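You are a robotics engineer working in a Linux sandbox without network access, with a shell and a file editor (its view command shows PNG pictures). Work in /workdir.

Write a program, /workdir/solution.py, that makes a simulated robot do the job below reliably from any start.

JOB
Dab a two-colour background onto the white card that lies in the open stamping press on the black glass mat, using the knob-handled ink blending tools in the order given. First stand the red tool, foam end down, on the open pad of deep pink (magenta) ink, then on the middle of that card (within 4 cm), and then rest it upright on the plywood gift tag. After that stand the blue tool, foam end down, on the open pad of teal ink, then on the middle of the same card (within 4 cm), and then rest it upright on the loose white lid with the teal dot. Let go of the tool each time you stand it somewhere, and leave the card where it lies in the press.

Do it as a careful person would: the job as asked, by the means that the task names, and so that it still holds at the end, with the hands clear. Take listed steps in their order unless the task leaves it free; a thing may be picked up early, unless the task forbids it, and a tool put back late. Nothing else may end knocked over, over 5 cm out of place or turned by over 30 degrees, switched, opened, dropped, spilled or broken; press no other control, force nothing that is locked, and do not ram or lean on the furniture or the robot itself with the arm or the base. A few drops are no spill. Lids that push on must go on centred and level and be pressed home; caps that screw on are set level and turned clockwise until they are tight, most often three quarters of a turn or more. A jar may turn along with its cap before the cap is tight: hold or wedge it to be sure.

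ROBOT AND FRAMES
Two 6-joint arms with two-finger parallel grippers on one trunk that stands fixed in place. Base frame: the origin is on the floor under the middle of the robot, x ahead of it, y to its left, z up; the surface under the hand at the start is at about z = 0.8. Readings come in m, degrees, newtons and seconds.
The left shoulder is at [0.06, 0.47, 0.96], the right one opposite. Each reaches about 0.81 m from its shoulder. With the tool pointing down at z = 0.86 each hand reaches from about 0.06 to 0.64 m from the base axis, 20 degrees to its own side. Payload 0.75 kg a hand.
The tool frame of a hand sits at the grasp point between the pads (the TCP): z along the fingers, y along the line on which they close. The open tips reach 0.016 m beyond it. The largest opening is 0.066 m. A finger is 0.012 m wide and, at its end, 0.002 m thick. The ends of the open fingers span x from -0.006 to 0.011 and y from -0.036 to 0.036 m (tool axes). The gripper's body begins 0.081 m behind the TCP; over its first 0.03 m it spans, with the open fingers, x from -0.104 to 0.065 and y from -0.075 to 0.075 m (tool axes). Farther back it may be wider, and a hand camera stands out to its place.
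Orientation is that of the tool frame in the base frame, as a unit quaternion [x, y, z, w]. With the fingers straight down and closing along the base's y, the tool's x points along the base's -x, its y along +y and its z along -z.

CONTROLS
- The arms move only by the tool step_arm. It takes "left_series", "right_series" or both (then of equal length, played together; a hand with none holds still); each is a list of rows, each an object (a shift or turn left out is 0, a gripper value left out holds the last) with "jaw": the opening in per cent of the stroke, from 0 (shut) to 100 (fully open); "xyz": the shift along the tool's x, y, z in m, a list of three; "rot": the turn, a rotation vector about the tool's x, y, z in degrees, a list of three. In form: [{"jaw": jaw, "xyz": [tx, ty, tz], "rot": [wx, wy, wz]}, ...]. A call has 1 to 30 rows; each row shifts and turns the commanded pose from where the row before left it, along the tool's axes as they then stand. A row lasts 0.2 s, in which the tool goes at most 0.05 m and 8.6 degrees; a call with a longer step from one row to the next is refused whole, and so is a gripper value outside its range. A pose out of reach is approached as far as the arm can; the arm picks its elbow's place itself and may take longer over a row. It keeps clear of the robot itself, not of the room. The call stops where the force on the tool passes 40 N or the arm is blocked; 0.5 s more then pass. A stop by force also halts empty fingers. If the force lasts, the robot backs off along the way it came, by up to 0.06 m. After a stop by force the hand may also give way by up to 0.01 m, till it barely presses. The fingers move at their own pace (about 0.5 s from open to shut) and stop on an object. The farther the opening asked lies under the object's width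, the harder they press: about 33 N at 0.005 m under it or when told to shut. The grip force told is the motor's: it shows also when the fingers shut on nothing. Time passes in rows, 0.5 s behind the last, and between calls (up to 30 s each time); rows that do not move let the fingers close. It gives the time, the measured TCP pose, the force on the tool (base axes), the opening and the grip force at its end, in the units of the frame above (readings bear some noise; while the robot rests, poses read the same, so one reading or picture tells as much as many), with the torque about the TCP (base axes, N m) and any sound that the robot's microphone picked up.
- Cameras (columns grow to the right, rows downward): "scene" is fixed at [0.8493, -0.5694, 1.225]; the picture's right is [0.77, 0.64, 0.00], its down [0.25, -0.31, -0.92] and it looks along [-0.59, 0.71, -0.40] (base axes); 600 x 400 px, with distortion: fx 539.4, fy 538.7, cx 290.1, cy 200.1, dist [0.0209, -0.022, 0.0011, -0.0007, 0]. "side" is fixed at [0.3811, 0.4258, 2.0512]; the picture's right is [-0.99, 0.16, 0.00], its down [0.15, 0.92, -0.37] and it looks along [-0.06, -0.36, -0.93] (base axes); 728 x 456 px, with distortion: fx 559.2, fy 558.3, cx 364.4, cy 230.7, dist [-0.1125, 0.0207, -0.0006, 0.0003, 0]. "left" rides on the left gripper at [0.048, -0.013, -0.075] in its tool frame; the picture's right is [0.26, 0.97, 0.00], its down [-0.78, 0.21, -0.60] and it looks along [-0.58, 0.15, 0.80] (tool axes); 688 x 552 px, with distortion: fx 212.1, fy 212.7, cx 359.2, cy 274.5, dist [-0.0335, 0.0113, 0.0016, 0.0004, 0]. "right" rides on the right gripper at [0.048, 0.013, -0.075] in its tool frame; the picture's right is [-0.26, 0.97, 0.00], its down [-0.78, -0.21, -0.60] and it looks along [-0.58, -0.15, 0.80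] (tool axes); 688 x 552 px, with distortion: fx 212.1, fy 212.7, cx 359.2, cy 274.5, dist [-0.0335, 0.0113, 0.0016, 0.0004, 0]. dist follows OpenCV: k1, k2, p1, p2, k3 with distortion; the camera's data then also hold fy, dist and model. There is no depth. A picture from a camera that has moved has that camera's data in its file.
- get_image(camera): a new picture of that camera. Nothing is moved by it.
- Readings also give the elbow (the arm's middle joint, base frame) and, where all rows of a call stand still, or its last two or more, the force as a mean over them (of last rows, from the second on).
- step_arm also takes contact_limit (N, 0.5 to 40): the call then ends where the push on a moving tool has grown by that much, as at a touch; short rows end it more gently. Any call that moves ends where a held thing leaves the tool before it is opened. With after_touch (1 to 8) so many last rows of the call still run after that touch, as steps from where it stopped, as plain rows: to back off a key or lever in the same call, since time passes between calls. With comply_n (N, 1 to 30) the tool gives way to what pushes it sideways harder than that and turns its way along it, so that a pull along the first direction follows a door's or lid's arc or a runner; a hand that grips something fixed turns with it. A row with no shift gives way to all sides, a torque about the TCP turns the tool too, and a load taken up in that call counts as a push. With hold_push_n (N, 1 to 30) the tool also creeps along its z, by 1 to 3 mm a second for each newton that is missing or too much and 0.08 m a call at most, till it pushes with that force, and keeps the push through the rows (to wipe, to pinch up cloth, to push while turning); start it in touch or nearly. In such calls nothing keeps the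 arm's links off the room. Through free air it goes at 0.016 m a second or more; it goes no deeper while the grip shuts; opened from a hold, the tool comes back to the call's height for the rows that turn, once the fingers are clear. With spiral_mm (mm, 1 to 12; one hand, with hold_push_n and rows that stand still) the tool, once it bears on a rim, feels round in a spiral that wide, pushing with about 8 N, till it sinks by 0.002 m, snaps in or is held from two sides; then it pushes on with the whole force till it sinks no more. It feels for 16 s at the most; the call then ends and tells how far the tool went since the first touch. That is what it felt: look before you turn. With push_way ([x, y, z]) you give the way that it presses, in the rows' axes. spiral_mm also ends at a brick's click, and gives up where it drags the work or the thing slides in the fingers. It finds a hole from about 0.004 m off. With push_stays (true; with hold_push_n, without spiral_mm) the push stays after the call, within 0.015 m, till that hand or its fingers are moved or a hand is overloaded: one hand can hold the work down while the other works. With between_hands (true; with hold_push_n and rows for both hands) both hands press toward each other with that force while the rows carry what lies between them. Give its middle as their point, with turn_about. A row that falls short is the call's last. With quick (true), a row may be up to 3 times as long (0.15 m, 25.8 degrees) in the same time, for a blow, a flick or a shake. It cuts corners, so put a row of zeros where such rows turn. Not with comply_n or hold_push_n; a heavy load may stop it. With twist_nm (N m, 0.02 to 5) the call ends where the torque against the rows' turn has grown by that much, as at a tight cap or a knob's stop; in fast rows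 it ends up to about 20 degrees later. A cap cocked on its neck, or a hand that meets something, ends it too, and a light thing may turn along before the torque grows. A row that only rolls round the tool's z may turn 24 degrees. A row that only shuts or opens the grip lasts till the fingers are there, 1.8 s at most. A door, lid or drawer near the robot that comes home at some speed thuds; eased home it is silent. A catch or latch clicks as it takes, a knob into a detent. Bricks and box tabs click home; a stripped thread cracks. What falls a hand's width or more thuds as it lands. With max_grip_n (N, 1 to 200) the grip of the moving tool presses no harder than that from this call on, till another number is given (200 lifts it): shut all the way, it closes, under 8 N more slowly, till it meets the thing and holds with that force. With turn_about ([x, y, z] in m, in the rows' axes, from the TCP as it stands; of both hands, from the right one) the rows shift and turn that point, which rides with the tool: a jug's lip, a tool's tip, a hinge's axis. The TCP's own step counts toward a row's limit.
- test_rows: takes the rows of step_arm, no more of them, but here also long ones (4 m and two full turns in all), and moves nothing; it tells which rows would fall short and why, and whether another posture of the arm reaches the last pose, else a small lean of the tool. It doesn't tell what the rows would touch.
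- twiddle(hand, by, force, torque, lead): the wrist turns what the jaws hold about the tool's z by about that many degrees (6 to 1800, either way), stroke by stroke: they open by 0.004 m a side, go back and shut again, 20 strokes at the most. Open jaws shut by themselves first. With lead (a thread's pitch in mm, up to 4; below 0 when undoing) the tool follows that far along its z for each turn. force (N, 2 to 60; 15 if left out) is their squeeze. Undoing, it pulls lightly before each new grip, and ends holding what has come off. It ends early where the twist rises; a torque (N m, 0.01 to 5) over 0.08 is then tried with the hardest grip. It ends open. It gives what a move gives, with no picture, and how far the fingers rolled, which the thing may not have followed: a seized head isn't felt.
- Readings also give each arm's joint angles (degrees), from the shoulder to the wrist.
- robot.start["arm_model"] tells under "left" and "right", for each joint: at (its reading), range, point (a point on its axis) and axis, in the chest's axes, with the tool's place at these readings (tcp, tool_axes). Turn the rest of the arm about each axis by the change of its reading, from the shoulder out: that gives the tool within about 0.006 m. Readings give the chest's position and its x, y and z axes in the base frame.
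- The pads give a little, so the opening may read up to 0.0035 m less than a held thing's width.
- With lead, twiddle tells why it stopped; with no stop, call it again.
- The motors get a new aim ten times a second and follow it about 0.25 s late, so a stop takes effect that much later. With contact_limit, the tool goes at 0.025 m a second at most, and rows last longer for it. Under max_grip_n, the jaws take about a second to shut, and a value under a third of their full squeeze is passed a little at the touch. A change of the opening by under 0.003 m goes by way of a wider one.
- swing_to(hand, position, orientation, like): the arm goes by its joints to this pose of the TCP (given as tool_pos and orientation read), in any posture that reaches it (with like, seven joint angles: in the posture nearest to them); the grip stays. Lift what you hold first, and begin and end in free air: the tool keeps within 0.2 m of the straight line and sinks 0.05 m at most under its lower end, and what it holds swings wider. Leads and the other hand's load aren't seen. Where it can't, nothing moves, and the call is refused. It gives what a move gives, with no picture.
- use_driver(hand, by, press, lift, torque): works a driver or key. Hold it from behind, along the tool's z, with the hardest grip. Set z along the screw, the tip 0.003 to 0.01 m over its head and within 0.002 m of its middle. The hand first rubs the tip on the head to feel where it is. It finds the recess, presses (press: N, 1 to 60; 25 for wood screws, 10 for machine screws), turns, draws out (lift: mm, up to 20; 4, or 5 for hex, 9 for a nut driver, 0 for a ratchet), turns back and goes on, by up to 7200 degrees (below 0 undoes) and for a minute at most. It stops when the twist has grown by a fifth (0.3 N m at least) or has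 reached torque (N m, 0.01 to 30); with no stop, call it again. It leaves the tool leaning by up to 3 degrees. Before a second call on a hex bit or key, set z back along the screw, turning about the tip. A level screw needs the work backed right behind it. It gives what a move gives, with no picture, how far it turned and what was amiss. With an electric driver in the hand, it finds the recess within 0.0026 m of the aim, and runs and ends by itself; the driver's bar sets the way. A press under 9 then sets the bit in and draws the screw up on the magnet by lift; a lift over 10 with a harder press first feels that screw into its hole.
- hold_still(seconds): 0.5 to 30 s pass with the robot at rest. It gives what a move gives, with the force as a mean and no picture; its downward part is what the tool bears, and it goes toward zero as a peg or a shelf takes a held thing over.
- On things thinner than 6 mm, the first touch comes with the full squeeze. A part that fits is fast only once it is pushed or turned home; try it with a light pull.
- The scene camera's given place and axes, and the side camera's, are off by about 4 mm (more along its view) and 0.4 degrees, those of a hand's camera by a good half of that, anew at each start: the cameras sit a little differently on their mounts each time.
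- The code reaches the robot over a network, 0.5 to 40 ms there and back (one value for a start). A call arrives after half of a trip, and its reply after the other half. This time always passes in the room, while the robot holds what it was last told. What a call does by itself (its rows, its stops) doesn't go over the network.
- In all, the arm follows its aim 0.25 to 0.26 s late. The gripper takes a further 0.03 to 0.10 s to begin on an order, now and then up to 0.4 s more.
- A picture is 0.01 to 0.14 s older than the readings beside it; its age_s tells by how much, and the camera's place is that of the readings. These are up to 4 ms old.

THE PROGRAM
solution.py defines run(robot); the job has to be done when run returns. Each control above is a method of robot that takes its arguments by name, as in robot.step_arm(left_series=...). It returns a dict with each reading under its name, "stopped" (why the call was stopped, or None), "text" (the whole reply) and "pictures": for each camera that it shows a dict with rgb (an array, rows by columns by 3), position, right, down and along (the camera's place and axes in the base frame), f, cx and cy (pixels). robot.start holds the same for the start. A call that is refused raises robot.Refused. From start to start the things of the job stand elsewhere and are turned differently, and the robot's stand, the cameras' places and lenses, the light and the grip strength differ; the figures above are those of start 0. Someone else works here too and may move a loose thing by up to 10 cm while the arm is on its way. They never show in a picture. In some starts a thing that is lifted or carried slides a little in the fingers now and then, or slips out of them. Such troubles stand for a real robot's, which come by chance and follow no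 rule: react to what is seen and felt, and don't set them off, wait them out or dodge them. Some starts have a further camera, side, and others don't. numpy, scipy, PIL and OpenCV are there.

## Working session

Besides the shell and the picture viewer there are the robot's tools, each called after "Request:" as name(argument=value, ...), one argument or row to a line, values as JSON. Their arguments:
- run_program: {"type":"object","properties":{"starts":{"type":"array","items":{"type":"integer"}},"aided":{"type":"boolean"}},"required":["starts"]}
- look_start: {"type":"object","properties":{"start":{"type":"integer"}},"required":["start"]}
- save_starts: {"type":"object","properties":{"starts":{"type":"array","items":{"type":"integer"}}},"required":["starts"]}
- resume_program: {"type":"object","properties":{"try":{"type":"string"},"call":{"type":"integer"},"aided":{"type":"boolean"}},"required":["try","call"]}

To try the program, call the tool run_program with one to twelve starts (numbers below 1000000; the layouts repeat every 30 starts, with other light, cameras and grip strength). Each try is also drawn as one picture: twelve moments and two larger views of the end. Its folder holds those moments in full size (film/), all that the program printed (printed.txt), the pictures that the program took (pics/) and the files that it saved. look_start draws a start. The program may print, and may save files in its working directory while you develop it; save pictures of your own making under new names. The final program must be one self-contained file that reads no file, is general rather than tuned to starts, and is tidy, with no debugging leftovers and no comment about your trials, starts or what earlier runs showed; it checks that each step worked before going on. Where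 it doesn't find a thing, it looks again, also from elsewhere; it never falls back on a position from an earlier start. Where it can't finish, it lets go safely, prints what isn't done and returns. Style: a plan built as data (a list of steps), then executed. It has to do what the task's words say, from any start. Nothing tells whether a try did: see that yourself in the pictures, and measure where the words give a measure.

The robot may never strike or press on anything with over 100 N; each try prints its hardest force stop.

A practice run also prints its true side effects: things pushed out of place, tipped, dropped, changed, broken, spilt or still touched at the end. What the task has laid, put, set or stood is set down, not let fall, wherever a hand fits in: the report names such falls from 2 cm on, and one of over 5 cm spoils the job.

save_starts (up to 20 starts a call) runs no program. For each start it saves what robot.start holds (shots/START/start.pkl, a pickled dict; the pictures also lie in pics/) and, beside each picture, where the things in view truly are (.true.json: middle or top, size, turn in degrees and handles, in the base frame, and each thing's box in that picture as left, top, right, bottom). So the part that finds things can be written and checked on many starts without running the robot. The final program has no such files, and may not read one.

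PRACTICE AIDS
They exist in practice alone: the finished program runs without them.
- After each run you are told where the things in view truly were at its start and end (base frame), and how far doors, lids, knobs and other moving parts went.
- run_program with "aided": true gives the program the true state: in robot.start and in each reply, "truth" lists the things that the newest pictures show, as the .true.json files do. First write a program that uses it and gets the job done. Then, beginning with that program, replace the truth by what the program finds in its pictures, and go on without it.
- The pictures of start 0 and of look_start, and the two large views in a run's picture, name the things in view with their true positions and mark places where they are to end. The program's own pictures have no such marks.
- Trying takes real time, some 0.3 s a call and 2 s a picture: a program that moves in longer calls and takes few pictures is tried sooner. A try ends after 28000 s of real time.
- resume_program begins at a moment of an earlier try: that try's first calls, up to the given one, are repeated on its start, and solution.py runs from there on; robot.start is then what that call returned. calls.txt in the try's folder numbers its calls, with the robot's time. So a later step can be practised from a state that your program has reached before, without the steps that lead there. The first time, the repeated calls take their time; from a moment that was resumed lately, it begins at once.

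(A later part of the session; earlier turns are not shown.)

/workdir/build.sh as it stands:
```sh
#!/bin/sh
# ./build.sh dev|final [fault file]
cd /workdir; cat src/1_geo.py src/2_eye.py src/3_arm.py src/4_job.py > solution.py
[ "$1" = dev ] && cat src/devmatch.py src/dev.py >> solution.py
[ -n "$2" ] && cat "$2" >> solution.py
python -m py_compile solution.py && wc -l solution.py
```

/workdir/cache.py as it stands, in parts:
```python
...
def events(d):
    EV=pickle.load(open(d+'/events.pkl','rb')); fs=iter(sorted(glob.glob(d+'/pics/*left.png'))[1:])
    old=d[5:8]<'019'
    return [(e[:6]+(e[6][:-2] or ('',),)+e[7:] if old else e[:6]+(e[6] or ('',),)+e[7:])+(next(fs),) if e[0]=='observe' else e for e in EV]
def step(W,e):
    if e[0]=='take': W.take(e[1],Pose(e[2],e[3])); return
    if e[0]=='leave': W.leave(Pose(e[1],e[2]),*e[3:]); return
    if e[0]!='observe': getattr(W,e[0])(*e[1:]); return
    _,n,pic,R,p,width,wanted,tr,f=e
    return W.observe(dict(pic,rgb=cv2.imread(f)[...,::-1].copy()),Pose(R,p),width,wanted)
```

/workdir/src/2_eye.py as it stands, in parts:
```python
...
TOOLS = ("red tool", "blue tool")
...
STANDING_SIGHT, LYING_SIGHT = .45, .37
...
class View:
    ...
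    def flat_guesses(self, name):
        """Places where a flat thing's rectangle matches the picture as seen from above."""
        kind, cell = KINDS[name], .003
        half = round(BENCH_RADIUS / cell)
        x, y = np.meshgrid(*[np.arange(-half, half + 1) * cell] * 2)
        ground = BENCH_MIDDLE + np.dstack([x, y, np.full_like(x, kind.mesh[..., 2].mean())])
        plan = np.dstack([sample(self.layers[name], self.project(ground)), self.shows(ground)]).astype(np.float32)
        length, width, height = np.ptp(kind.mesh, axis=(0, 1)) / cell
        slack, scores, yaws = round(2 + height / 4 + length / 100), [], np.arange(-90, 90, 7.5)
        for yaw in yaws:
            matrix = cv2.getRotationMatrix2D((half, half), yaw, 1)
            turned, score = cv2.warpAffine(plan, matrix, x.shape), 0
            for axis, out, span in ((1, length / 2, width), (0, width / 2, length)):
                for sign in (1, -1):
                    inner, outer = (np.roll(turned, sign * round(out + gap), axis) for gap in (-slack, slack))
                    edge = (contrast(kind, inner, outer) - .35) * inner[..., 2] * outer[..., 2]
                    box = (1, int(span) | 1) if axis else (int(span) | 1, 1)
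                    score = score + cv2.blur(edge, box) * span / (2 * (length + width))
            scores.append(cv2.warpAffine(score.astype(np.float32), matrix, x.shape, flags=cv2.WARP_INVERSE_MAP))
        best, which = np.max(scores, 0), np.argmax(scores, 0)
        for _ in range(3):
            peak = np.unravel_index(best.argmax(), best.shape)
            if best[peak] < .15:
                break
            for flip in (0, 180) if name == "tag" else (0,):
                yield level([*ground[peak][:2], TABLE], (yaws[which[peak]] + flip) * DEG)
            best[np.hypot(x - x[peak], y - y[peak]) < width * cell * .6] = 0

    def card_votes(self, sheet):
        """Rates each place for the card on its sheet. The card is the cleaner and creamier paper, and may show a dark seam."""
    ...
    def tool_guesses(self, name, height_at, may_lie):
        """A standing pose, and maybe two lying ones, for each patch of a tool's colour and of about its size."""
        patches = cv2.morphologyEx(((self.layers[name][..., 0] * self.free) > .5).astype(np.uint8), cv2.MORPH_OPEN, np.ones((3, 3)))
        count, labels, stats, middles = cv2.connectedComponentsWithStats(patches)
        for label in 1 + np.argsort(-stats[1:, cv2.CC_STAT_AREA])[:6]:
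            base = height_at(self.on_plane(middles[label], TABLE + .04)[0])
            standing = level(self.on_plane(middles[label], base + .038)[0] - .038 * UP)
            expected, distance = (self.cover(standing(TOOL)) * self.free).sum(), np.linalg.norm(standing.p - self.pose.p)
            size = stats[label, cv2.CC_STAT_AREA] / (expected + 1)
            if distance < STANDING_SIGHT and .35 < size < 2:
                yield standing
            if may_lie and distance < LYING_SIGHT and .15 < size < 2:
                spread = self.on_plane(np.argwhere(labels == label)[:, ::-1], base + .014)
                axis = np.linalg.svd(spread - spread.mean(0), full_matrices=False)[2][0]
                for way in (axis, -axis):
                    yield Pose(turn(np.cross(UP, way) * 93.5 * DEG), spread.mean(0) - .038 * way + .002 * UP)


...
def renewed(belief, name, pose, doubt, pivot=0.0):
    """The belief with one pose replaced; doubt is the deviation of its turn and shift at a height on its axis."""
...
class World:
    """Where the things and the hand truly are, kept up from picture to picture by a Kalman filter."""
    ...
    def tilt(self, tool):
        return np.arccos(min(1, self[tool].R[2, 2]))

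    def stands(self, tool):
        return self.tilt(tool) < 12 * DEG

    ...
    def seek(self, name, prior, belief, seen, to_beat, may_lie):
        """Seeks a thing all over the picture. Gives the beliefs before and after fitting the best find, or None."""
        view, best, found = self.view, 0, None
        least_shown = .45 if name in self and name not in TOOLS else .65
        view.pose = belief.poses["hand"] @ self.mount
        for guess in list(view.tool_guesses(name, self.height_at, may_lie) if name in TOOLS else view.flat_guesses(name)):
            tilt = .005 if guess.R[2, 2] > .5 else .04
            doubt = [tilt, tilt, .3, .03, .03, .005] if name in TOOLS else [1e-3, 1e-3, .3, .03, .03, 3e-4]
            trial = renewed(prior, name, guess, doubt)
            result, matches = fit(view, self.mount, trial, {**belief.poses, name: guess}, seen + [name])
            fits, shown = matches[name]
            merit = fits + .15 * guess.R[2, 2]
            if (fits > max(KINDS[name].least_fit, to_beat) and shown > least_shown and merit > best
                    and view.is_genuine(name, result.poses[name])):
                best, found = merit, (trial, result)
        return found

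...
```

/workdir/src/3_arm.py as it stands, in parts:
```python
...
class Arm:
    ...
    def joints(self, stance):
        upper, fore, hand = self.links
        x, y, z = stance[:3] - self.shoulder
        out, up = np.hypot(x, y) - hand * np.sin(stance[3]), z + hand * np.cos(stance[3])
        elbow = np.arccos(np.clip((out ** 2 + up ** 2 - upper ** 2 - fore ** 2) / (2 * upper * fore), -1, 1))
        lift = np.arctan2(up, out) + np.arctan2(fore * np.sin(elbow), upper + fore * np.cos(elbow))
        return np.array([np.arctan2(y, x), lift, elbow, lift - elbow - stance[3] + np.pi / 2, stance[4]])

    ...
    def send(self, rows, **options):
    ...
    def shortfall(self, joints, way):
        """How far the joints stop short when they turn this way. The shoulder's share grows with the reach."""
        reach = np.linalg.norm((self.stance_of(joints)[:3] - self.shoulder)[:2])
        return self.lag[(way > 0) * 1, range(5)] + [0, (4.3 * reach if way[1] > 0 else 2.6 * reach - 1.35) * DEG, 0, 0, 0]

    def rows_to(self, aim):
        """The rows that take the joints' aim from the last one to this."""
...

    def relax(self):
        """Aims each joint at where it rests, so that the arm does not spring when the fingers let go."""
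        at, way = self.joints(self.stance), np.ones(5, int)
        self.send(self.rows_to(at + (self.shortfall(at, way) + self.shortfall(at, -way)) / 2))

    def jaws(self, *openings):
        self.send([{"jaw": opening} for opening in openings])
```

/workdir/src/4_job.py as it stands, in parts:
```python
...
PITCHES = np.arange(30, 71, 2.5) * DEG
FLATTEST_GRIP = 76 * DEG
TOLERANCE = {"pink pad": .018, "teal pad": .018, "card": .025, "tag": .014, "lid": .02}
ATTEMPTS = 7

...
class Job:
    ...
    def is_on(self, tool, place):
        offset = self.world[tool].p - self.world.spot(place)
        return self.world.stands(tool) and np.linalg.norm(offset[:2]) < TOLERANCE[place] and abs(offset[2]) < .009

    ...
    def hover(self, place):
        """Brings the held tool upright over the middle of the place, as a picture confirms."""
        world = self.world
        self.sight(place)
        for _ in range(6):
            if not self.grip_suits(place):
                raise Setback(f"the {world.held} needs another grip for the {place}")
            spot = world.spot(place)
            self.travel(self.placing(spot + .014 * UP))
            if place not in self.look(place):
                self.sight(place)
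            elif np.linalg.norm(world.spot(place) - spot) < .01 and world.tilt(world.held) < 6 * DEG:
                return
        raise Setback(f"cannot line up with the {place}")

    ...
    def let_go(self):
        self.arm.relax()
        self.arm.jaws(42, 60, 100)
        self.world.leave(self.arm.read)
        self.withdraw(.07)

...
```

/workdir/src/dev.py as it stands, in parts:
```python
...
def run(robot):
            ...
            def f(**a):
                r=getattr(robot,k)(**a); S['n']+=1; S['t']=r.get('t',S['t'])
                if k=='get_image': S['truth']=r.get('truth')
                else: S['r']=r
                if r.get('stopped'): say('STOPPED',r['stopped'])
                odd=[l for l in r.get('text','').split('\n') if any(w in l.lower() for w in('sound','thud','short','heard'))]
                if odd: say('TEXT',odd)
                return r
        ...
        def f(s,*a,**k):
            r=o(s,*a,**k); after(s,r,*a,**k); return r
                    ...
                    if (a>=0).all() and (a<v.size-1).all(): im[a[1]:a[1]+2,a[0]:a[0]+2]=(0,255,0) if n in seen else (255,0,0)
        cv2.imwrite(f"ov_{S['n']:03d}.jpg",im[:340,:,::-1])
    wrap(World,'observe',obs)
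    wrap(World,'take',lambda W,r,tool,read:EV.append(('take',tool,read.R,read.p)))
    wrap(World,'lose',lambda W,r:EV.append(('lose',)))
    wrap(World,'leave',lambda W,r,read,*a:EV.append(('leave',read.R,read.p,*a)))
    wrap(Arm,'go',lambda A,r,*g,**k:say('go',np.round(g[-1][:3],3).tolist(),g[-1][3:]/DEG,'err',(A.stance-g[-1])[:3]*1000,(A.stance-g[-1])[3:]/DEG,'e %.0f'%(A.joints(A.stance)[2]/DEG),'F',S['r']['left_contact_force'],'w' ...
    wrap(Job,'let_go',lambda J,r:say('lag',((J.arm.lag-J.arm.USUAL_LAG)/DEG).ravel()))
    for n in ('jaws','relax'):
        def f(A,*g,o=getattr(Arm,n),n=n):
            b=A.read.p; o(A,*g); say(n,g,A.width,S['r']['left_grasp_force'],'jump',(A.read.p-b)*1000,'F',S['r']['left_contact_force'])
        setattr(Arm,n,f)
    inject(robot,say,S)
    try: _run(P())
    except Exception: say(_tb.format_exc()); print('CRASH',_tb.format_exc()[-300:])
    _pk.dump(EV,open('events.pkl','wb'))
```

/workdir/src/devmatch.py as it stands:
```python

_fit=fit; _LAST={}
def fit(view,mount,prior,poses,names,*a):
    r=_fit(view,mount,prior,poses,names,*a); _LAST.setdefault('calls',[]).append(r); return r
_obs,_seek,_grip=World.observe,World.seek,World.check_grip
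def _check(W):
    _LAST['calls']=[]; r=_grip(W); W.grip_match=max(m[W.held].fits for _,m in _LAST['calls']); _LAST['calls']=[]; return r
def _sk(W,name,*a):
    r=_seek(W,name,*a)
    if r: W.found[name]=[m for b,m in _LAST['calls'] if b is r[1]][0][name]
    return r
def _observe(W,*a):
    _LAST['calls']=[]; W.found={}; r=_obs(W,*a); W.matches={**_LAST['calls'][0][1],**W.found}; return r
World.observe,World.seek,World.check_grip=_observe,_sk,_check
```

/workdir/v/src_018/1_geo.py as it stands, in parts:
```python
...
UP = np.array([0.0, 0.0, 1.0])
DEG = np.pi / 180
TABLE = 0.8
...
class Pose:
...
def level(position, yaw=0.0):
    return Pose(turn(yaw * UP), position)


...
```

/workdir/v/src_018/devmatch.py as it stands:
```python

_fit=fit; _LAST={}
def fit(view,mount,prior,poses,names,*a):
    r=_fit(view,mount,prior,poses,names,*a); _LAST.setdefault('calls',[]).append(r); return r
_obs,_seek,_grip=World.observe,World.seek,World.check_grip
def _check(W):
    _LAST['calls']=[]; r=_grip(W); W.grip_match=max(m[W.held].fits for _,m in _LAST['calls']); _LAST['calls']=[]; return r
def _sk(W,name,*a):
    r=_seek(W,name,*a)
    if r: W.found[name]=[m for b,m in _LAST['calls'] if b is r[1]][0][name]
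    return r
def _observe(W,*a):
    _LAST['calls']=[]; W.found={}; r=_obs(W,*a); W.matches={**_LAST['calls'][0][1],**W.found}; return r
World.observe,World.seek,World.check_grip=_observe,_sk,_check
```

```bash
cd /workdir && python - <<'E'
import re
p='src/3_arm.py'; s=open(p).read()
old=s[s.index('    def relax(self):'):]
new='''    def jaws(self, *openings, force=200):
        self.send([{"jaw": opening} for opening in openings], max_grip_n=force)

    def release(self):
        """Aims each joint at where it rests and eases the grip, so that nothing springs as the fingers open."""
        at, way = self.joints(self.stance), np.ones(5, int)
        self.send(self.rows_to(at + (self.shortfall(at, way) + self.shortfall(at, -way)) / 2))
        self.jaws(0, 0, 0, force=1.5)
        self.jaws(42, 60, 100, force=1.5)


'''
open(p,'w').write(s.replace(old,new))
p='src/4_job.py'; s=open(p).read()
s=s.replace('''        self.arm.relax()
        self.arm.jaws(42, 60, 100)
''','''        self.arm.release()
''')
open(p,'w').write(s)
p='src/dev.py'; s=open(p).read()
s=s.replace("for n in ('jaws','relax'):","for n in ('jaws','release'):").replace("def f(A,*g,o=getattr(Arm,n),n=n):\n            b=A.read.p; o(A,*g);","def f(A,*g,o=getattr(Arm,n),n=n,**k):\n            b=A.read.p; o(A,*g,**k);")
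open(p,'w').write(s)
E
./build.sh dev; tail -20 src/3_arm.py; cat cache.py; cat t11.py; cat t16.py; ls runs | tail -20
```

```text
1060 solution.py
        for wanted in self.route(stances, pace):
            moves = (abs(wanted - at) > self.STILL) | (np.sign(wanted - at) == way)
            way, at = np.where(moves, np.sign(wanted - at), way), np.where(moves, wanted, at)
            rows += self.rows_to(np.where(moves, wanted + self.shortfall(wanted, way), self.aim))
        self.send(rows)
        if learn:
            self.lag[(way > 0) * 1, range(5)] += .8 * abs(way) * np.clip(at - self.joints(self.stance), -DEG, DEG)
            self.lag = np.clip(self.lag, self.USUAL_LAG - 1.5 * DEG, self.USUAL_LAG + 1.5 * DEG)

    def jaws(self, *openings, force=200):
        self.send([{"jaw": opening} for opening in openings], max_grip_n=force)

    def release(self):
        """Aims each joint at where it rests and eases the grip, so that nothing springs as the fingers open."""
        at, way = self.joints(self.stance), np.ones(5, int)
        self.send(self.rows_to(at + (self.shortfall(at, way) + self.shortfall(at, -way)) / 2))
        self.jaws(0, 0, 0, force=1.5)
        self.jaws(42, 60, 100, force=1.5)


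# caches the World before every look of a run, for quick offline experiments
from devlib import *
import sys,copy,os
def events(d):
    EV=pickle.load(open(d+'/events.pkl','rb')); fs=iter(sorted(glob.glob(d+'/pics/*left.png'))[1:])
    old=d[5:8]<'019'
    return [(e[:6]+(e[6][:-2] or ('',),)+e[7:] if old else e[:6]+(e[6] or ('',),)+e[7:])+(next(fs),) if e[0]=='observe' else e for e in EV]
def step(W,e):
    if e[0]=='take': W.take(e[1],Pose(e[2],e[3])); return
    if e[0]=='leave': W.leave(Pose(e[1],e[2]),*e[3:]); return
    if e[0]!='observe': getattr(W,e[0])(*e[1:]); return
    _,n,pic,R,p,width,wanted,tr,f=e
    return W.observe(dict(pic,rgb=cv2.imread(f)[...,::-1].copy()),Pose(R,p),width,wanted)
from cache import *
from multiprocessing import Pool
def one(d):
    cv2.setNumThreads(1); E=events(d); W=World(Pose(E[0][3],E[0][4])); out=[]; miss=[]
    for e in E:
        b=dict(W.belief.poses); s=step(W,e)
        if e[0]!='observe': continue
        out+=['%d %s %.0fmm tilt %.0f fit %.2f'%(e[1],n,1000*np.linalg.norm(W[n].p-b[n].p),np.arccos(min(1,W[n].R[2,2]))/DEG,W.found[n].fits) for n in W.found if n in b]
        if len(e[6])==1 and e[6][0] and e[6][0] not in s: miss.append((e[1],e[6][0][:4]))
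    return d[5:],out,miss
if __name__=='__main__':
    for d,out,miss in Pool(2).map(one,sorted(sum([glob.glob(f'runs/{a}*') for a in sys.argv[1:]],[]))):
        if out or miss: print(d,out,miss)
# displaced-belief experiment: python t16.py "[variants]" runs...
from cache import *
from multiprocessing import Pool
src=open('/workdir/src/2_eye.py').read()
def one(a):
    d,var=a; g=dict(globals()); s=src
    for x,y in var: assert x in s,x; s=s.replace(x,y)
    exec(s+open('/workdir/src/devmatch.py').read(),g)
    cv2.setNumThreads(1); E=events(d); W=g['World'](Pose(E[0][3],E[0][4])); out=[]; rng=np.random.default_rng(int(d.split('start')[1])); last=None; snaps=[]; ref={}; miss=0
    for i,e in enumerate(E):
        if e[0]=='observe':
            w=e[6]
            if len(w)==1 and w[0] and w!=last and w[0] in W and e[1]>8 and e[1]<118:
                V=copy.copy(W); V.astray=set(W.astray); V.card_votes=W.card_votes.copy(); snaps.append((i,w[0],V))
            last=w
        seen=step(W,e)
        if e[0]=='observe':
            ref[i]={n:W['hand'].inv()(W.spot(n)) for n in KINDS if n in W}
            miss+=len(e[6])==1 and e[6][0]!='' and e[6][0] not in seen
    for i,name,S in snaps:
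        for k in range(2):
            V=copy.copy(S); V.astray=set(S.astray); V.card_votes=S.card_votes.copy(); r=rng.uniform(.008,.06); a=rng.uniform(0,7)
            V.belief=V.belief._replace(poses={**V.belief.poses,name:V[name].nudged(np.array([0,0,0,r*np.cos(a),r*np.sin(a),0]))})
            res=[]
            for j in (i,i+1):
                seen=step(V,E[j]); res+=[name in seen,1000*np.linalg.norm(V['hand'].inv()(V.spot(name))-ref[j][name]),V.matches[name].fits]
            out.append((name,d[5:],E[i][1],r*1000,*res))
    return out,miss
if __name__=='__main__':
    ds=sorted(d for d in sum([glob.glob(f'runs/{a}*') for a in sys.argv[2:]],[]) if not d.endswith(('31266','2933')))
    for var in eval(sys.argv[1]):
        P=Pool(2).map(one,[(d,var) for d in ds]); R=sum([p[0] for p in P],[]); print(var,'misses undisturbed',sum(p[1] for p in P))
        for n in KINDS:
            A=np.array([r[3:] for r in R if r[0]==n],float)
            print(f"  {n:10s} n {len(A)} first: seen {A[:,1].mean():.2f} wrong {((A[:,2]>6)*A[:,1]).sum():.0f}; second: seen {A[:,4].mean():.2f} wrong {((A[:,5]>6)*A[:,4]).sum():.0f}",[tuple(np.round(a[[0,2,3,5,6]],2).round(1).tolist()) for a in A if a[1] and a[2]>6][:4])
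019_start7
020_start128
020_start161
020_start194
020_start227
020_start2600
020_start2933
020_start31266
020_start47599
020_start583932
020_start62
020_start920265
020_start95
021_start31266
022_start136
022_start2933
022_start31266
023_start31266
024_start14
024_start31266
```

```bash
cd /workdir && sed -n '/\[52[5-9] /,/\[560 /p' runs/024_start31266/trace.txt | cut -c1-260 | head -60
```

```text
[525 614.4] look [-2.5  2.6  3.9] [-0.1  3.1 -3. ] card*0.83/0.4 HELD 1.00 knob [ 3.1  2.  -2.9] axis 35 tilt [ 0.1 -0.4] footz 0.8274 TRUE z 0.8285 tilt 0  CARD [-31.  20.]
[526 616.3] go [0.667, 0.18, 0.877] [36.4  9. ] err [ 0.1  0.4 -0.6] [-0.3  0.3] e 45 F [1.9, -1.5, 4.8] w 0.0203
[527 618.1] go [0.667, 0.18, 0.868] [36.4  9. ] err [ 1.  -0.8  2.5] [0.4 0.1] e 45 F [11.7, -4.8, 7.4] w 0.0203
[528 619.6] go [0.667, 0.18, 0.864] [36.4  9. ] err [ 1.7 -1.3  6.1] [0.8 0.1] e 46 F [12.7, -5.5, 9.6] w 0.0203
[529 619.6] look [-2.6  2.6  4. ] [-0.6  3.6 -2.7] card*0.81/0.3 HELD 0.98 knob [ 2.7  1.6 -2.7] axis 35 tilt [-0.6  0.1] footz 0.8088 TRUE z 0.8095 tilt 1  CARD [-31.  20.]
[529 619.6] VARIANT 3
[530 620.5] relax () 0.0203 33.4 jump [ 0.3 -0.5  0.4] F [9.8, -5.1, -0.4]
[531 621.3] jaws (30.057575757575755,) 0.0203 32.7 jump [-0.4 -0.4  0.1] F [3.2, -1.4, -1.4]
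[532 622.2] jaws (34.95757575757575,) 0.0232 0.0 jump [-0.4  0.3 -0.7] F [10.5, -4.1, -0.4]
[533 623.5] jaws (60, 100) 0.0661 0.1 jump [0.3 0.5 0. ] F [5.9, -1.7, -2.2]
[534 625.9] go [0.63, 0.196, 0.933] [37.4  9.1] err [ 1.1 -1.7  0.8] [ 0.4 -0.2] e 59 F [22.1, -11.2, -1.9] w 0.0661
[535 625.9] look [-2.5  2.2  4.1] [-0.7  2.1 -4.3] card*0.92/0.8 red :0.30/1.0   CARD [-31.  20.]
[535 625.9] == survey red tool
[536 629.8] go [0.357, 0.173, 1.04] [5. 0.] err [-0.1 -1.3 -2.7] [ 0.3 -0.3] e 73 F [8.0, -6.3, -1.4] w 0.0661
[537 629.8] look [-1.5  1.8  5.2] [-5.5  3.7 -3.2] pink*0.98/0.7 teal*0.98/1.0 lid*1.00/0.6 card*0.92/0.5 red *0.70/0.5 blue*1.00/1.0   CARD [-31.  20.]
[537 629.8] == stand red tool card
[537 629.8] == pick_up red tool card
[538 633.7] go [0.63, 0.195, 0.938] [36.1  3.4] err [-2.2 -2.1 -0.4] [-0.2 -0.2] e 56 F [-20.3, 8.9, -1.6] w 0.0661
[539 633.7] look [-2.1  2.2  4.2] [-0.5  1.4 -4. ] card*0.86/0.8 red :0.31/1.0   CARD [-31.  20.]
[540 635.9] go [0.607, 0.202, 0.978] [35.8  3.3] err [ 0.4  2.  -1.6] [-0.5  0.2] e 60 F [21.8, -10.2, 0.4] w 0.0661
[541 635.9] look [-2.2  2.2  4.1] [-0.9  1.5 -4.4] card*0.94/0.9 red :0.36/1.0   CARD [-30.9  20. ]
[541 635.9] == survey red tool
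[542 639.6] go [0.357, 0.173, 1.04] [5. 0.] err [ 0.7 -1.  -2.7] [-0.1 -0.2] e 72 F [14.1, -12.5, 3.7] w 0.0661
[543 639.6] look [-1.3  1.9  5.3] [-4.9  3.  -2.7] pink*1.00/0.7 teal*1.00/1.0 lid*1.00/0.6 card*0.90/0.5 red *0.71/0.5 blue*1.00/1.0   CARD [-31.  20.]
[544 643.5] go [0.63, 0.195, 0.937] [36.2  3.1] err [-0.2 -0.4 -1.4] [-0.1  0.1] e 57 F [-20.4, 9.8, -0.8] w 0.0661
[545 643.5] look [-1.8  2.1  4.2] [-2.3  0.4 -3.1] card*0.91/0.8 red :0.30/1.0   CARD [-31.  20.]
[546 645.8] go [0.608, 0.205, 0.976] [36.1  3.2] err [0.1 1.6 3.1] [ 0.1 -0. ] e 61 F [21.2, -10.6, 0.0] w 0.0661
[547 645.8] look [-2.2  2.3  4.2] [-0.4  1.  -4.2] card*0.94/0.9 red :0.36/1.0   CARD [-31.  20.]
[547 645.8] == survey red tool
[548 649.5] go [0.357, 0.173, 1.04] [5. 0.] err [-0.6 -0.5 -0.6] [-0.2 -0. ] e 72 F [9.5, -9.0, 1.7] w 0.0661
[549 649.5] look [-1.4  1.7  5.4] [-4.3  2.1 -2.5] pink*0.98/0.7 teal*0.99/1.0 lid*1.00/0.6 card*0.94/0.5 red *0.74/0.5 blue*1.00/1.0   CARD [-31.  20.]
[550 653.5] go [0.63, 0.196, 0.937] [36.   2.9] err [-0.8  2.6  0.5] [0.2 0. ] e 58 F [-20.2, 8.4, -0.7] w 0.0661
[551 653.5] look [-2.3  2.3  4.3] [ 0.1  1.4 -3.7] card*0.92/0.8 red :0.27/1.0   CARD [-31.  20.]
[552 655.8] go [0.608, 0.209, 0.978] [36.2  3. ] err [-0.9  0.1  0.6] [-0.   0.2] e 62 F [19.9, -8.6, -0.3] w 0.0661
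[553 655.8] look [-2.4  2.3  4.3] [-0.3  1.3 -4.2] card*0.94/0.9 red :0.36/1.0   CARD [-31.  20.]
[553 655.8] == survey red tool
[554 659.5] go [0.357, 0.173, 1.04] [5. 0.] err [ 0.1  0.3 -2.1] [0.3 0. ] e 73 F [13.9, -12.8, 4.1] w 0.0661
[555 659.5] look [-1.4  1.8  5.4] [-4.5  2.2 -3.1] pink*0.98/0.7 teal*0.98/1.0 lid*1.00/0.6 card*0.92/0.5 red *0.78/0.5 blue*1.00/1.0   CARD [-31.  20.]
[556 663.4] go [0.63, 0.196, 0.938] [36.1  2.8] err [ 1.1 -1.1 -0.7] [ 0.  -0.3] e 56 F [-20.8, 8.2, -1.1] w 0.0661
[557 663.4] look [-2.3  2.2  4.5] [ 0.2  0.8 -3.7] card*0.88/0.8 red :0.25/1.0   CARD [-31.  20.]
[558 665.7] go [0.61, 0.205, 0.978] [36.1  2.6] err [-0.1 -0.   1.4] [0.1 0.1] e 60 F [21.0, -10.8, -0.3] w 0.0661
[559 665.7] look [-2.3  2.3  4.4] [-0.   1.2 -4.2] card*0.94/0.9 red :0.36/1.0   CARD [-31.  20.]
[559 665.7] == survey red tool
[560 669.6] go [0.357, 0.173, 1.04] [5. 0.] err [-0.1 -0.7 -1. ] [-0.4 -0.1] e 72 F [10.0, -9.1, 1.7] w 0.0661
```

```bash
cd /workdir && cat > t22.py <<'E'
# replay variants on a run: python t22.py "[variants]" dir from to
from cache import *
src=open('/workdir/src/2_eye.py').read()
d=sys.argv[2]; E=events(d); a,b=int(sys.argv[3]),int(sys.argv[4])
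import pickle
W=World(Pose(E[0][3],E[0][4])); i0=None
for i,e in enumerate(E):
    if e[0]=='observe' and e[1]>=a: i0=i; break
    step(W,e)
for var in eval(sys.argv[1]):
    g=dict(globals()); s=src
    for x,y in var: assert x in s,x; s=s.replace(x,y)
    exec(s+open('/workdir/src/devmatch.py').read(),g)
    V=g['World'].__new__(g['World']); V.__dict__.update(W.__dict__); V.astray=set(W.astray); V.card_votes=W.card_votes.copy()
    print(var)
    for e in E[i0:]:
        if e[0]=='observe' and e[1]>b: break
        seen=step(V,e)
        if e[0]=='observe' and not V.held:
            t=[t for t in e[7] or [] if 'blend' in t['name'] and np.linalg.norm(np.array(t['centre'])-V['red tool'].p)<.06]
            print('  ',e[1],'red tool' in seen,'%.2f/%.2f'%tuple(V.matches['red tool']),'tilt %.0f'%(V.tilt('red tool')/DEG),np.round(V['red tool'](.0355*UP)*1000),[(x['centre'],x.get('tilt')) for x in t])
E
time python t22.py "[[], [('tilt = .005 if guess.R[2, 2] > .5 else .04','tilt = .04')], [('tilt = .005 if guess.R[2, 2] > .5 else .04','tilt = .08')], [('tilt = .005 if self.stands(self.held) else .05','tilt = .05')]]" runs/024_start31266 529 547
```

```text
[]
   535 False 0.30/1.00 tilt 0 [667. 185. 846.] [([0.67, 0.175, 0.847], 12)]
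   537 True 0.74/0.47 tilt 0 [664. 181. 846.] [([0.67, 0.175, 0.847], 12)]
   539 False 0.31/1.00 tilt 0 [664. 181. 846.] [([0.67, 0.175, 0.847], 12)]
   541 False 0.36/1.00 tilt 0 [664. 181. 846.] [([0.67, 0.175, 0.847], 12)]
   543 False 0.68/0.49 tilt 0 [664. 181. 846.] [([0.67, 0.175, 0.847], 12)]
   545 False 0.34/1.00 tilt 0 [664. 181. 846.] [([0.67, 0.175, 0.847], 12)]
   547 False 0.36/1.00 tilt 0 [664. 181. 846.] [([0.67, 0.175, 0.847], 12)]
[('tilt = .005 if guess.R[2, 2] > .5 else .04', 'tilt = .04')]
   535 True 1.00/1.00 tilt 10 [668. 177. 844.] [([0.67, 0.175, 0.847], 12)]
   537 True 1.00/0.51 tilt 10 [667. 178. 844.] [([0.67, 0.175, 0.847], 12)]
   539 True 1.00/1.00 tilt 10 [668. 177. 844.] [([0.67, 0.175, 0.847], 12)]
   541 True 1.00/1.00 tilt 11 [669. 177. 844.] [([0.67, 0.175, 0.847], 12)]
   543 True 1.00/0.52 tilt 11 [669. 178. 843.] [([0.67, 0.175, 0.847], 12)]
   545 True 1.00/1.00 tilt 11 [669. 177. 844.] [([0.67, 0.175, 0.847], 12)]
   547 True 1.00/1.00 tilt 11 [669. 177. 844.] [([0.67, 0.175, 0.847], 12)]
[('tilt = .005 if guess.R[2, 2] > .5 else .04', 'tilt = .08')]
   535 True 0.98/1.00 tilt 11 [669. 177. 844.] [([0.67, 0.175, 0.847], 12)]
   537 True 1.00/0.51 tilt 11 [668. 178. 844.] [([0.67, 0.175, 0.847], 12)]
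   539 True 1.00/1.00 tilt 11 [669. 177. 844.] [([0.67, 0.175, 0.847], 12)]
   541 True 1.00/1.00 tilt 11 [669. 177. 844.] [([0.67, 0.175, 0.847], 12)]
   543 True 1.00/0.52 tilt 11 [669. 178. 843.] [([0.67, 0.175, 0.847], 12)]
   545 True 1.00/1.00 tilt 11 [669. 177. 844.] [([0.67, 0.175, 0.847], 12)]
   547 True 1.00/1.00 tilt 11 [669. 177. 844.] [([0.67, 0.175, 0.847], 12)]
[('tilt = .005 if self.stands(self.held) else .05', 'tilt = .05')]
   535 True 0.98/1.00 tilt 10 [669. 178. 845.] [([0.67, 0.175, 0.847], 12)]
   537 True 1.00/0.51 tilt 10 [668. 179. 844.] [([0.67, 0.175, 0.847], 12)]
   539 True 1.00/1.00 tilt 11 [669. 178. 844.] [([0.67, 0.175, 0.847], 12)]
   541 True 1.00/1.00 tilt 11 [669. 178. 844.] [([0.67, 0.175, 0.847], 12)]
   543 True 1.00/0.51 tilt 11 [669. 178. 844.] [([0.67, 0.175, 0.847], 12)]
   545 True 1.00/1.00 tilt 11 [669. 178. 844.] [([0.67, 0.175, 0.847], 12)]
   547 True 1.00/1.00 tilt 11 [669. 178. 844.] [([0.67, 0.175, 0.847], 12)]
real	0m37.135s
user	0m36.625s
sys	0m0.400s
```

```bash
cd /workdir && cat > t23.py <<'E'
# tilt estimates of standing tools under variants
from cache import *
from multiprocessing import Pool
src=open('/workdir/src/2_eye.py').read()
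def one(a):
    d,var=a; g=dict(globals()); s=src
    for x,y in var: assert x in s,x; s=s.replace(x,y)
    exec(s+open('/workdir/src/devmatch.py').read(),g)
    cv2.setNumThreads(1); E=events(d); W=g['World'](Pose(E[0][3],E[0][4])); T=[];H=[]; ref=[]; miss=0; K=[]
    for e in E:
        b=dict(W.belief.poses); seen=step(W,e)
        if e[0]=='take': K.append(np.r_[W.in_hand(.059*UP)*1000,np.degrees(W.in_hand.R[1,2])])
        if e[0]!='observe': continue
        T+=[(W.tilt(n)/DEG,d[5:],e[1],n) for n in TOOLS if n in W and n!=W.held]
        if W.held: H.append(np.r_[W[W.held].R[:2,2]/DEG,W[W.held].p[2]*1000])
        ref+=[(d[5:],e[1],n,round(1000*np.linalg.norm(W[n].p-b[n].p))) for n in W.found if n in b]
        miss+=sum(w not in seen for w in e[6] if w) if len(e[6])<3 else 0
    return T,H,ref,miss,K
if __name__=='__main__':
    ds=sorted(d for d in sum([glob.glob(f'runs/{a}*') for a in sys.argv[2:]],[]) if not d.endswith(('020_start31266')))
    base=None
    for var in eval(sys.argv[1]):
        P=Pool(2).map(one,[(d,var) for d in ds]); T=sorted(sum([p[0] for p in P],[]),reverse=True); H=np.vstack([p[1] for p in P]); K=np.vstack([p[4] for p in P])
        if base is None: base=H,K
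        print(var,'\n  tilt pct',np.percentile([t[0] for t in T],[50,90,99,100]),T[:2],'\n  miss',sum(p[3] for p in P),'refinds',sum([p[2] for p in P],[]),'\n  held diff rms',np.sqrt(((H-base[0])**2).mean(0)),abs(H-base[0]).max(0),'knob diff',abs(K-base[1]).max(0),flush=True)
E
time python t23.py "[[], [('tilt = .005 if guess.R[2, 2] > .5 else .04','tilt = .04'),('tilt = .005 if self.stands(self.held) else .05','tilt = .04')], [('tilt = .005 if guess.R[2, 2] > .5 else .04','tilt = .04 if name in self or guess.R[2, 2] < .5 else .005')]]" 020
```

```text
[] 
  tilt pct [0.1 0.2 0.4 0.7] [(np.float64(0.7307685218003656), '020_start920265', 109, 'blue tool'), (np.float64(0.695258310595962), '020_start920265', 107, 'blue tool')] 
  miss 11 refinds [('020_start161', 123, 'red tool', 8), ('020_start227', 102, 'card', 10), ('020_start2600', 132, 'red tool', 12), ('020_start2933', 17, 'pink pad', 36), ('020_start2933', 89, 'red tool', 15), ('020_start47599', 131, 'blue tool', 10), ('020_start62', 47, 'card', 10), ('020_start62', 92, 'red tool', 15), ('020_start62', 105, 'card', 11), ('020_start920265', 122, 'red tool', 13), ('020_start95', 27, 'red tool', 4)] 
  held diff rms [0. 0. 0.] [0. 0. 0.] knob diff [0. 0. 0. 0.]
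[('tilt = .005 if guess.R[2, 2] > .5 else .04', 'tilt = .04'), ('tilt = .005 if self.stands(self.held) else .05', 'tilt = .04')] 
  tilt pct [0.9 2.  3.9 5.8] [(np.float64(5.816947639486774), '020_start2933', 131, 'red tool'), (np.float64(5.799914753046937), '020_start2933', 133, 'red tool')] 
  miss 11 refinds [('020_start128', 90, 'red tool', 16), ('020_start128', 132, 'red tool', 7), ('020_start161', 123, 'red tool', 12), ('020_start2600', 132, 'red tool', 12), ('020_start2933', 17, 'pink pad', 36), ('020_start2933', 89, 'red tool', 14), ('020_start47599', 131, 'blue tool', 10), ('020_start62', 92, 'red tool', 17), ('020_start920265', 122, 'red tool', 13)] 
  held diff rms [0.2 0.4 0.4] [1.8 2.2 3.5] knob diff [1.8 0.4 1.2 0.4]
[('tilt = .005 if guess.R[2, 2] > .5 else .04', 'tilt = .04 if name in self or guess.R[2, 2] < .5 else .005')] 
  tilt pct [0.1 0.7 4.1 5.5] [(np.float64(5.549263378406288), '020_start2933', 127, 'red tool'), (np.float64(5.540284620767525), '020_start2933', 129, 'red tool')] 
  miss 11 refinds [('020_start161', 27, 'red tool', 3), ('020_start161', 87, 'red tool', 11), ('020_start194', 126, 'red tool', 9), ('020_start227', 25, 'red tool', 1), ('020_start227', 85, 'red tool', 12), ('020_start227', 102, 'card', 10), ('020_start227', 125, 'red tool', 5), ('020_start2600', 132, 'red tool', 12), ('020_start2933', 17, 'pink pad', 36), ('020_start2933', 89, 'red tool', 14), ('020_start47599', 131, 'blue tool', 12), ('020_start62', 47, 'card', 10), ('020_start62', 92, 'red tool', 15), ('020_start62', 105, 'card', 12), ('020_start920265', 122, 'red tool', 13), ('020_start95', 27, 'red tool', 3)] 
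  held diff rms [0.1 0.2 0.1] [0.9 1.6 1.5] knob diff [1.7 0.4 1.2 0.2]
real	4m35.720s
user	8m18.050s
sys	0m2.592s
```

```bash
cd /workdir && python - <<'E'
p='src/2_eye.py'; s=open(p).read()
def rep(a,b):
    global s
    assert s.count(a)==1,a
    s=s.replace(a,b)
rep('''        """Places where a flat thing's rectangle matches the picture as seen from above."""''','''        """Poses in which a flat thing's rectangle matches the picture as seen from above, each with the doubt of its tilt."""''')
rep("yield level([*ground[peak][:2], TABLE], (yaws[which[peak]] + flip) * DEG)","yield level([*ground[peak][:2], TABLE], (yaws[which[peak]] + flip) * DEG), .001")
rep('''        """A standing pose, and maybe two lying ones, for each patch of a tool's colour and of about its size."""''','''        """For each patch of a tool's colour and about its size: an upright pose, and maybe a leaning and two lying ones."""''')
rep('''                yield standing
            if may_lie and distance < LYING_SIGHT and .15 < size < 2:
''','''                yield standing, .005
            if may_lie and distance < LYING_SIGHT and .15 < size < 2:
                yield standing, .04
''')
rep("spread.mean(0) - .038 * way + .002 * UP)\n","spread.mean(0) - .038 * way + .002 * UP), .04\n")
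rep('''        for guess in list(view.tool_guesses(name, self.height_at, may_lie) if name in TOOLS else view.flat_guesses(name)):
            tilt = .005 if guess.R[2, 2] > .5 else .04
            doubt = [tilt, tilt, .3, .03, .03, .005] if name in TOOLS else [1e-3, 1e-3, .3, .03, .03, 3e-4]
            trial = renewed(prior, name, guess, doubt)
''','''        for guess, tilt in list(view.tool_guesses(name, self.height_at, may_lie) if name in TOOLS else view.flat_guesses(name)):
            trial = renewed(prior, name, guess, [tilt, tilt, .3, .03, .03, .005 if name in TOOLS else 3e-4])
''')
rep("merit = fits + .15 * guess.R[2, 2]","merit = fits - 4 * tilt")
open(p,'w').write(s)
p='src/4_job.py'; s=open(p).read()
rep("FLATTEST_GRIP = 76 * DEG\n","FLATTEST_GRIP = 76 * DEG\nUPRIGHT = 7 * DEG\n")
rep("return self.world.stands(tool) and np.linalg.norm(offset[:2])","return self.world.tilt(tool) < UPRIGHT and np.linalg.norm(offset[:2])")
rep("world.tilt(world.held) < 6 * DEG","world.tilt(world.held) < UPRIGHT")
open(p,'w').write(s)
E
./build.sh dev; cat devlib.py | head -20; python t22.py "[[]]" runs/024_start31266 529 547; time python t23.py "[[]]" 020 018
```

```text
1060 solution.py
import json,glob,pickle,time,warnings
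exec(open('/workdir/src/1_geo.py').read()+open('/workdir/src/2_eye.py').read()+open('/workdir/src/3_arm.py').read()+open('/workdir/src/devmatch.py').read())
from sheet import sheet
np.set_printoptions(suppress=True,linewidth=220,precision=1)
def load(f):
    d=json.load(open(f[:-4]+'.json')); d['rgb']=cv2.imread(f)[...,::-1].copy(); return d
def truth(n):
    T={}
    for f in glob.glob(f'/workdir/shots/{n if n<40 else n%30}/pics/*.true.json'):
        for t in json.load(open(f))['things']: T[(t['name'],tuple(t['centre']))]=t
    T=list(T.values()); N={'pink ink pad':'pink pad','teal ink pad':'teal pad','teal ink pad lid':'lid','plywood gift tag':'tag','scrap paper sheet':'card'}
    out={N[t['name']]:np.array(t['centre']) for t in T if t['name'] in N}
    if 'card' not in out and 'card panel' in [t['name'] for t in T]: out['card']=np.array([t for t in T if t['name']=='card panel'][0]['centre'])+[.031,-.022,0]
    b,r=sorted([np.array(t['centre']) for t in T if 'blending' in t['name']],key=lambda p:p[0]); out['blue tool'],out['red tool']=b,r
    return out
def start(n): return pickle.load(open(f'/workdir/shots/{n}/start.pkl','rb'))
def read_of(st,h='left'): return Pose(Rotation.from_quat(st[h+'_orientation']).as_matrix(),st[h+'_tool_pos'])
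def cam_of(p): return Pose(Rotation.from_matrix(np.array([p['right'],p['down'],p['along']]).T).as_matrix(),p['position'])
def draw(W,pic,seen,label=''):
    v=W.view; im=np.array(pic['rgb']).copy(); v.pose=W['hand']@W.mount
[]
   535 True 1.00/1.00 tilt 10 [668. 177. 844.] [([0.67, 0.175, 0.847], 12)]
   537 True 1.00/0.51 tilt 10 [667. 178. 844.] [([0.67, 0.175, 0.847], 12)]
   539 True 1.00/1.00 tilt 10 [668. 177. 844.] [([0.67, 0.175, 0.847], 12)]
   541 True 1.00/1.00 tilt 11 [669. 177. 844.] [([0.67, 0.175, 0.847], 12)]
   543 True 1.00/0.52 tilt 11 [669. 178. 843.] [([0.67, 0.175, 0.847], 12)]
   545 True 1.00/1.00 tilt 11 [669. 177. 844.] [([0.67, 0.175, 0.847], 12)]
   547 True 1.00/1.00 tilt 11 [669. 177. 844.] [([0.67, 0.175, 0.847], 12)]
[] 
  tilt pct [0.1 0.2 0.6 3. ] [(np.float64(3.0325872529465308), '020_start227', 27, 'red tool'), (np.float64(2.8947418714839563), '020_start227', 31, 'red tool')] 
  miss 23 refinds [('018_start259', 88, 'red tool', 14), ('018_start259', 99, 'card', 14), ('018_start259', 133, 'blue tool', 10), ('018_start345678', 134, 'blue tool', 5), ('018_start512', 92, 'red tool', 17), ('018_start73', 132, 'blue tool', 6), ('018_start777001', 117, 'red tool', 6), ('018_start90210', 19, 'pink pad', 2), ('018_start90210', 21, 'pink pad', 1), ('018_start90210', 72, 'red tool', 25), ('020_start161', 27, 'red tool', 3), ('020_start227', 25, 'red tool', 1), ('020_start227', 102, 'card', 10), ('020_start2600', 132, 'red tool', 12), ('020_start2933', 17, 'pink pad', 36), ('020_start2933', 89, 'red tool', 15), ('020_start47599', 131, 'blue tool', 10), ('020_start62', 47, 'card', 10), ('020_start62', 92, 'red tool', 15), ('020_start62', 105, 'card', 11), ('020_start920265', 122, 'red tool', 13), ('020_start95', 27, 'red tool', 4)] 
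  held diff rms [0. 0. 0.] [0. 0. 0.] knob diff [0. 0. 0. 0.]
real	3m30.247s
user	6m5.132s
sys	0m1.799s
```

```bash
cd /workdir; cat mkfault.py; cat summ.py; cat t20.py; cat t21.py
```

```text
# python mkfault.py "{start: [(leg, kind, *args), ...]}" -> src/fault.py ; kinds: drop(frac,dpitch,dspin) shift(name,dx,dy) ; stop(leg)
import sys,pickle
F=eval(sys.argv[1]); M={}
for n,f in F.items():
    st=pickle.load(open(f'shots/{n}/start.pkl','rb')); M[tuple(st['left_tool_pos'])+tuple(st['right_tool_pos'])]=f
open('src/fault.py','w').write('''
FAULTS=%r
def inject(robot,say,S):
    key=np.r_[robot.start['left_tool_pos'],robot.start['right_tool_pos']]
    todo=list(FAULTS[min(FAULTS,key=lambda k:np.linalg.norm(key-k))]); legs=[s.things for s in PLAN[1:7]]
    hov,pick,stand=Job.hover,Job.pick_up,Job.stand
    def due(kind,test):
        for f in todo:
            if f[1]==kind and test(legs[f[0]]): todo.remove(f); say('FAULT',f); return f
    def hover(J,place):
        f=due('drop',lambda l:l==(J.world.held,place))
        if f:
            a=J.arm.stance; b=J.placing(J.world.spot(place)+.04*UP); g=a+(b-a)*f[2]; g[2]=.905; J.travel(g)
            if f[3] or f[4]: J.arm.go(g+[0,0,0,f[3]*DEG,f[4]*DEG])
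            J.arm.jaws(70,70,70,70); J.arm.go(J.arm.stance+[0,0,.03,0,0]); J.arm.jaws(0); J.arm.lost=True; raise Setback('injected slip')
        f=due('place',lambda l:l==(J.world.held,place))
        if f: J.world.belief.poses[place]=J.world[place].nudged(np.array([0,0,.3,f[2],f[3],0]))
        return hov(J,place)
    def pick_up(J,tool,place):
        f=due('tool',lambda l:l==(tool,place))
        if f: J.world.belief.poses[tool]=J.world[tool].nudged(np.array([0,0,0,f[2],f[3],0]))
        return pick(J,tool,place)
    def stand2(J,tool,place):
        if due('stop',lambda l:l==(tool,place)): raise SystemError('test over')
        return stand(J,tool,place)
    Job.hover,Job.pick_up,Job.stand=hover,pick_up,stand2
'''%M)
import sys,glob,re
for d in sorted(sum([glob.glob(f'runs/{a}*') for a in sys.argv[1:]],[]),key=lambda d:(d[5:8],int(d.split('start')[1]))):
    try: L=open(d+'/trace.txt').read().split('\n')
    except Exception: print(d,'no trace'); continue
    held=[l for l in L if 'HELD' in l]; g=[float(l.split('HELD')[1].split()[0]) for l in held]
    tt=[int(L[i-1].split()[-1]) for i,l in enumerate(L) if '== let_go' in l and 'TRUE' in L[i-1] and L[i-1].split()[-1].isdigit()]
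    print(d,'end',[l for l in L if l.startswith('[')][-1][:12],'looks',sum(' look ' in l for l in L),'surveys',sum('== survey' in l for l in L),'mingrip',min(g or [0]),'tilts',tt)
    last=None
    for l in L:
        if any(w in l for w in('!!','STOPPED','TEXT','Error','FAULT')):
            k=l.split(' in ')[-1].split(' ',1)[-1]
            if k!=last: print('    ',l[:200])
            last=k
import glob,pickle,sys,numpy as np
np.set_printoptions(precision=1,suppress=True,linewidth=200)
for d in sorted(glob.glob(f'runs/{sys.argv[1]}*')):
    E=pickle.load(open(d+'/events.pkl','rb')); out=[]
    for i,e in enumerate(E[:-1]):
        if e[0]=='leave' and E[i-1][0]==E[i+1][0]=='observe':
            a,b=[min([t for t in x[7] if 'blending' in t['name']],key=lambda t:np.linalg.norm(t['centre']-e[2])) for x in (E[i-1],E[i+1])]
            out.append(f"{E[i-1][6][0][:4]} {np.round(np.subtract(b['centre'],a['centre'])*1000).astype(int)} t{a.get('tilt')}>{b.get('tilt')} s{b['yaw']-a['yaw']:.0f}")
    print(d[5:],' | '.join(out))
import glob,pickle,sys,re,numpy as np
for d in sorted(glob.glob(f'runs/{sys.argv[1]}*')):
    E=pickle.load(open(d+'/events.pkl','rb')); out={}; V=iter(re.findall(r'VARIANT (\d)',open(d+'/trace.txt').read()))
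    for i,e in enumerate(E[:-1]):
        if e[0]=='leave':
            v=next(V); a,b=[min([t for t in x[7] if 'blending' in t['name']],key=lambda t:np.linalg.norm(t['centre']-e[2])) for x in (E[i-1],E[i+1])]
            s=np.subtract(b['centre'],a['centre'])*1000
            out.setdefault(v,[]).append(f"{np.hypot(*s[:2]):.0f}/{s[2]:+.0f} t{a.get('tilt')}>{b.get('tilt')} s{b['yaw']-a['yaw']:.0f}")
    for v in sorted(out): print(d[5:],v,' | '.join(out[v]))
```

```bash
cd /workdir && python mkfault.py "{3:[(0,'tool',.06,.06),(0,'place',-.08,.04),(2,'place',-.06,-.07)], 9:[(3,'tool',-.06,.06),(3,'place',.07,.06),(5,'place',-.05,-.08)], 10:[(1,'drop',1.0,8,25)], 4:[]}" && ./build.sh dev src/fault.py
```

```text
1086 solution.py
```

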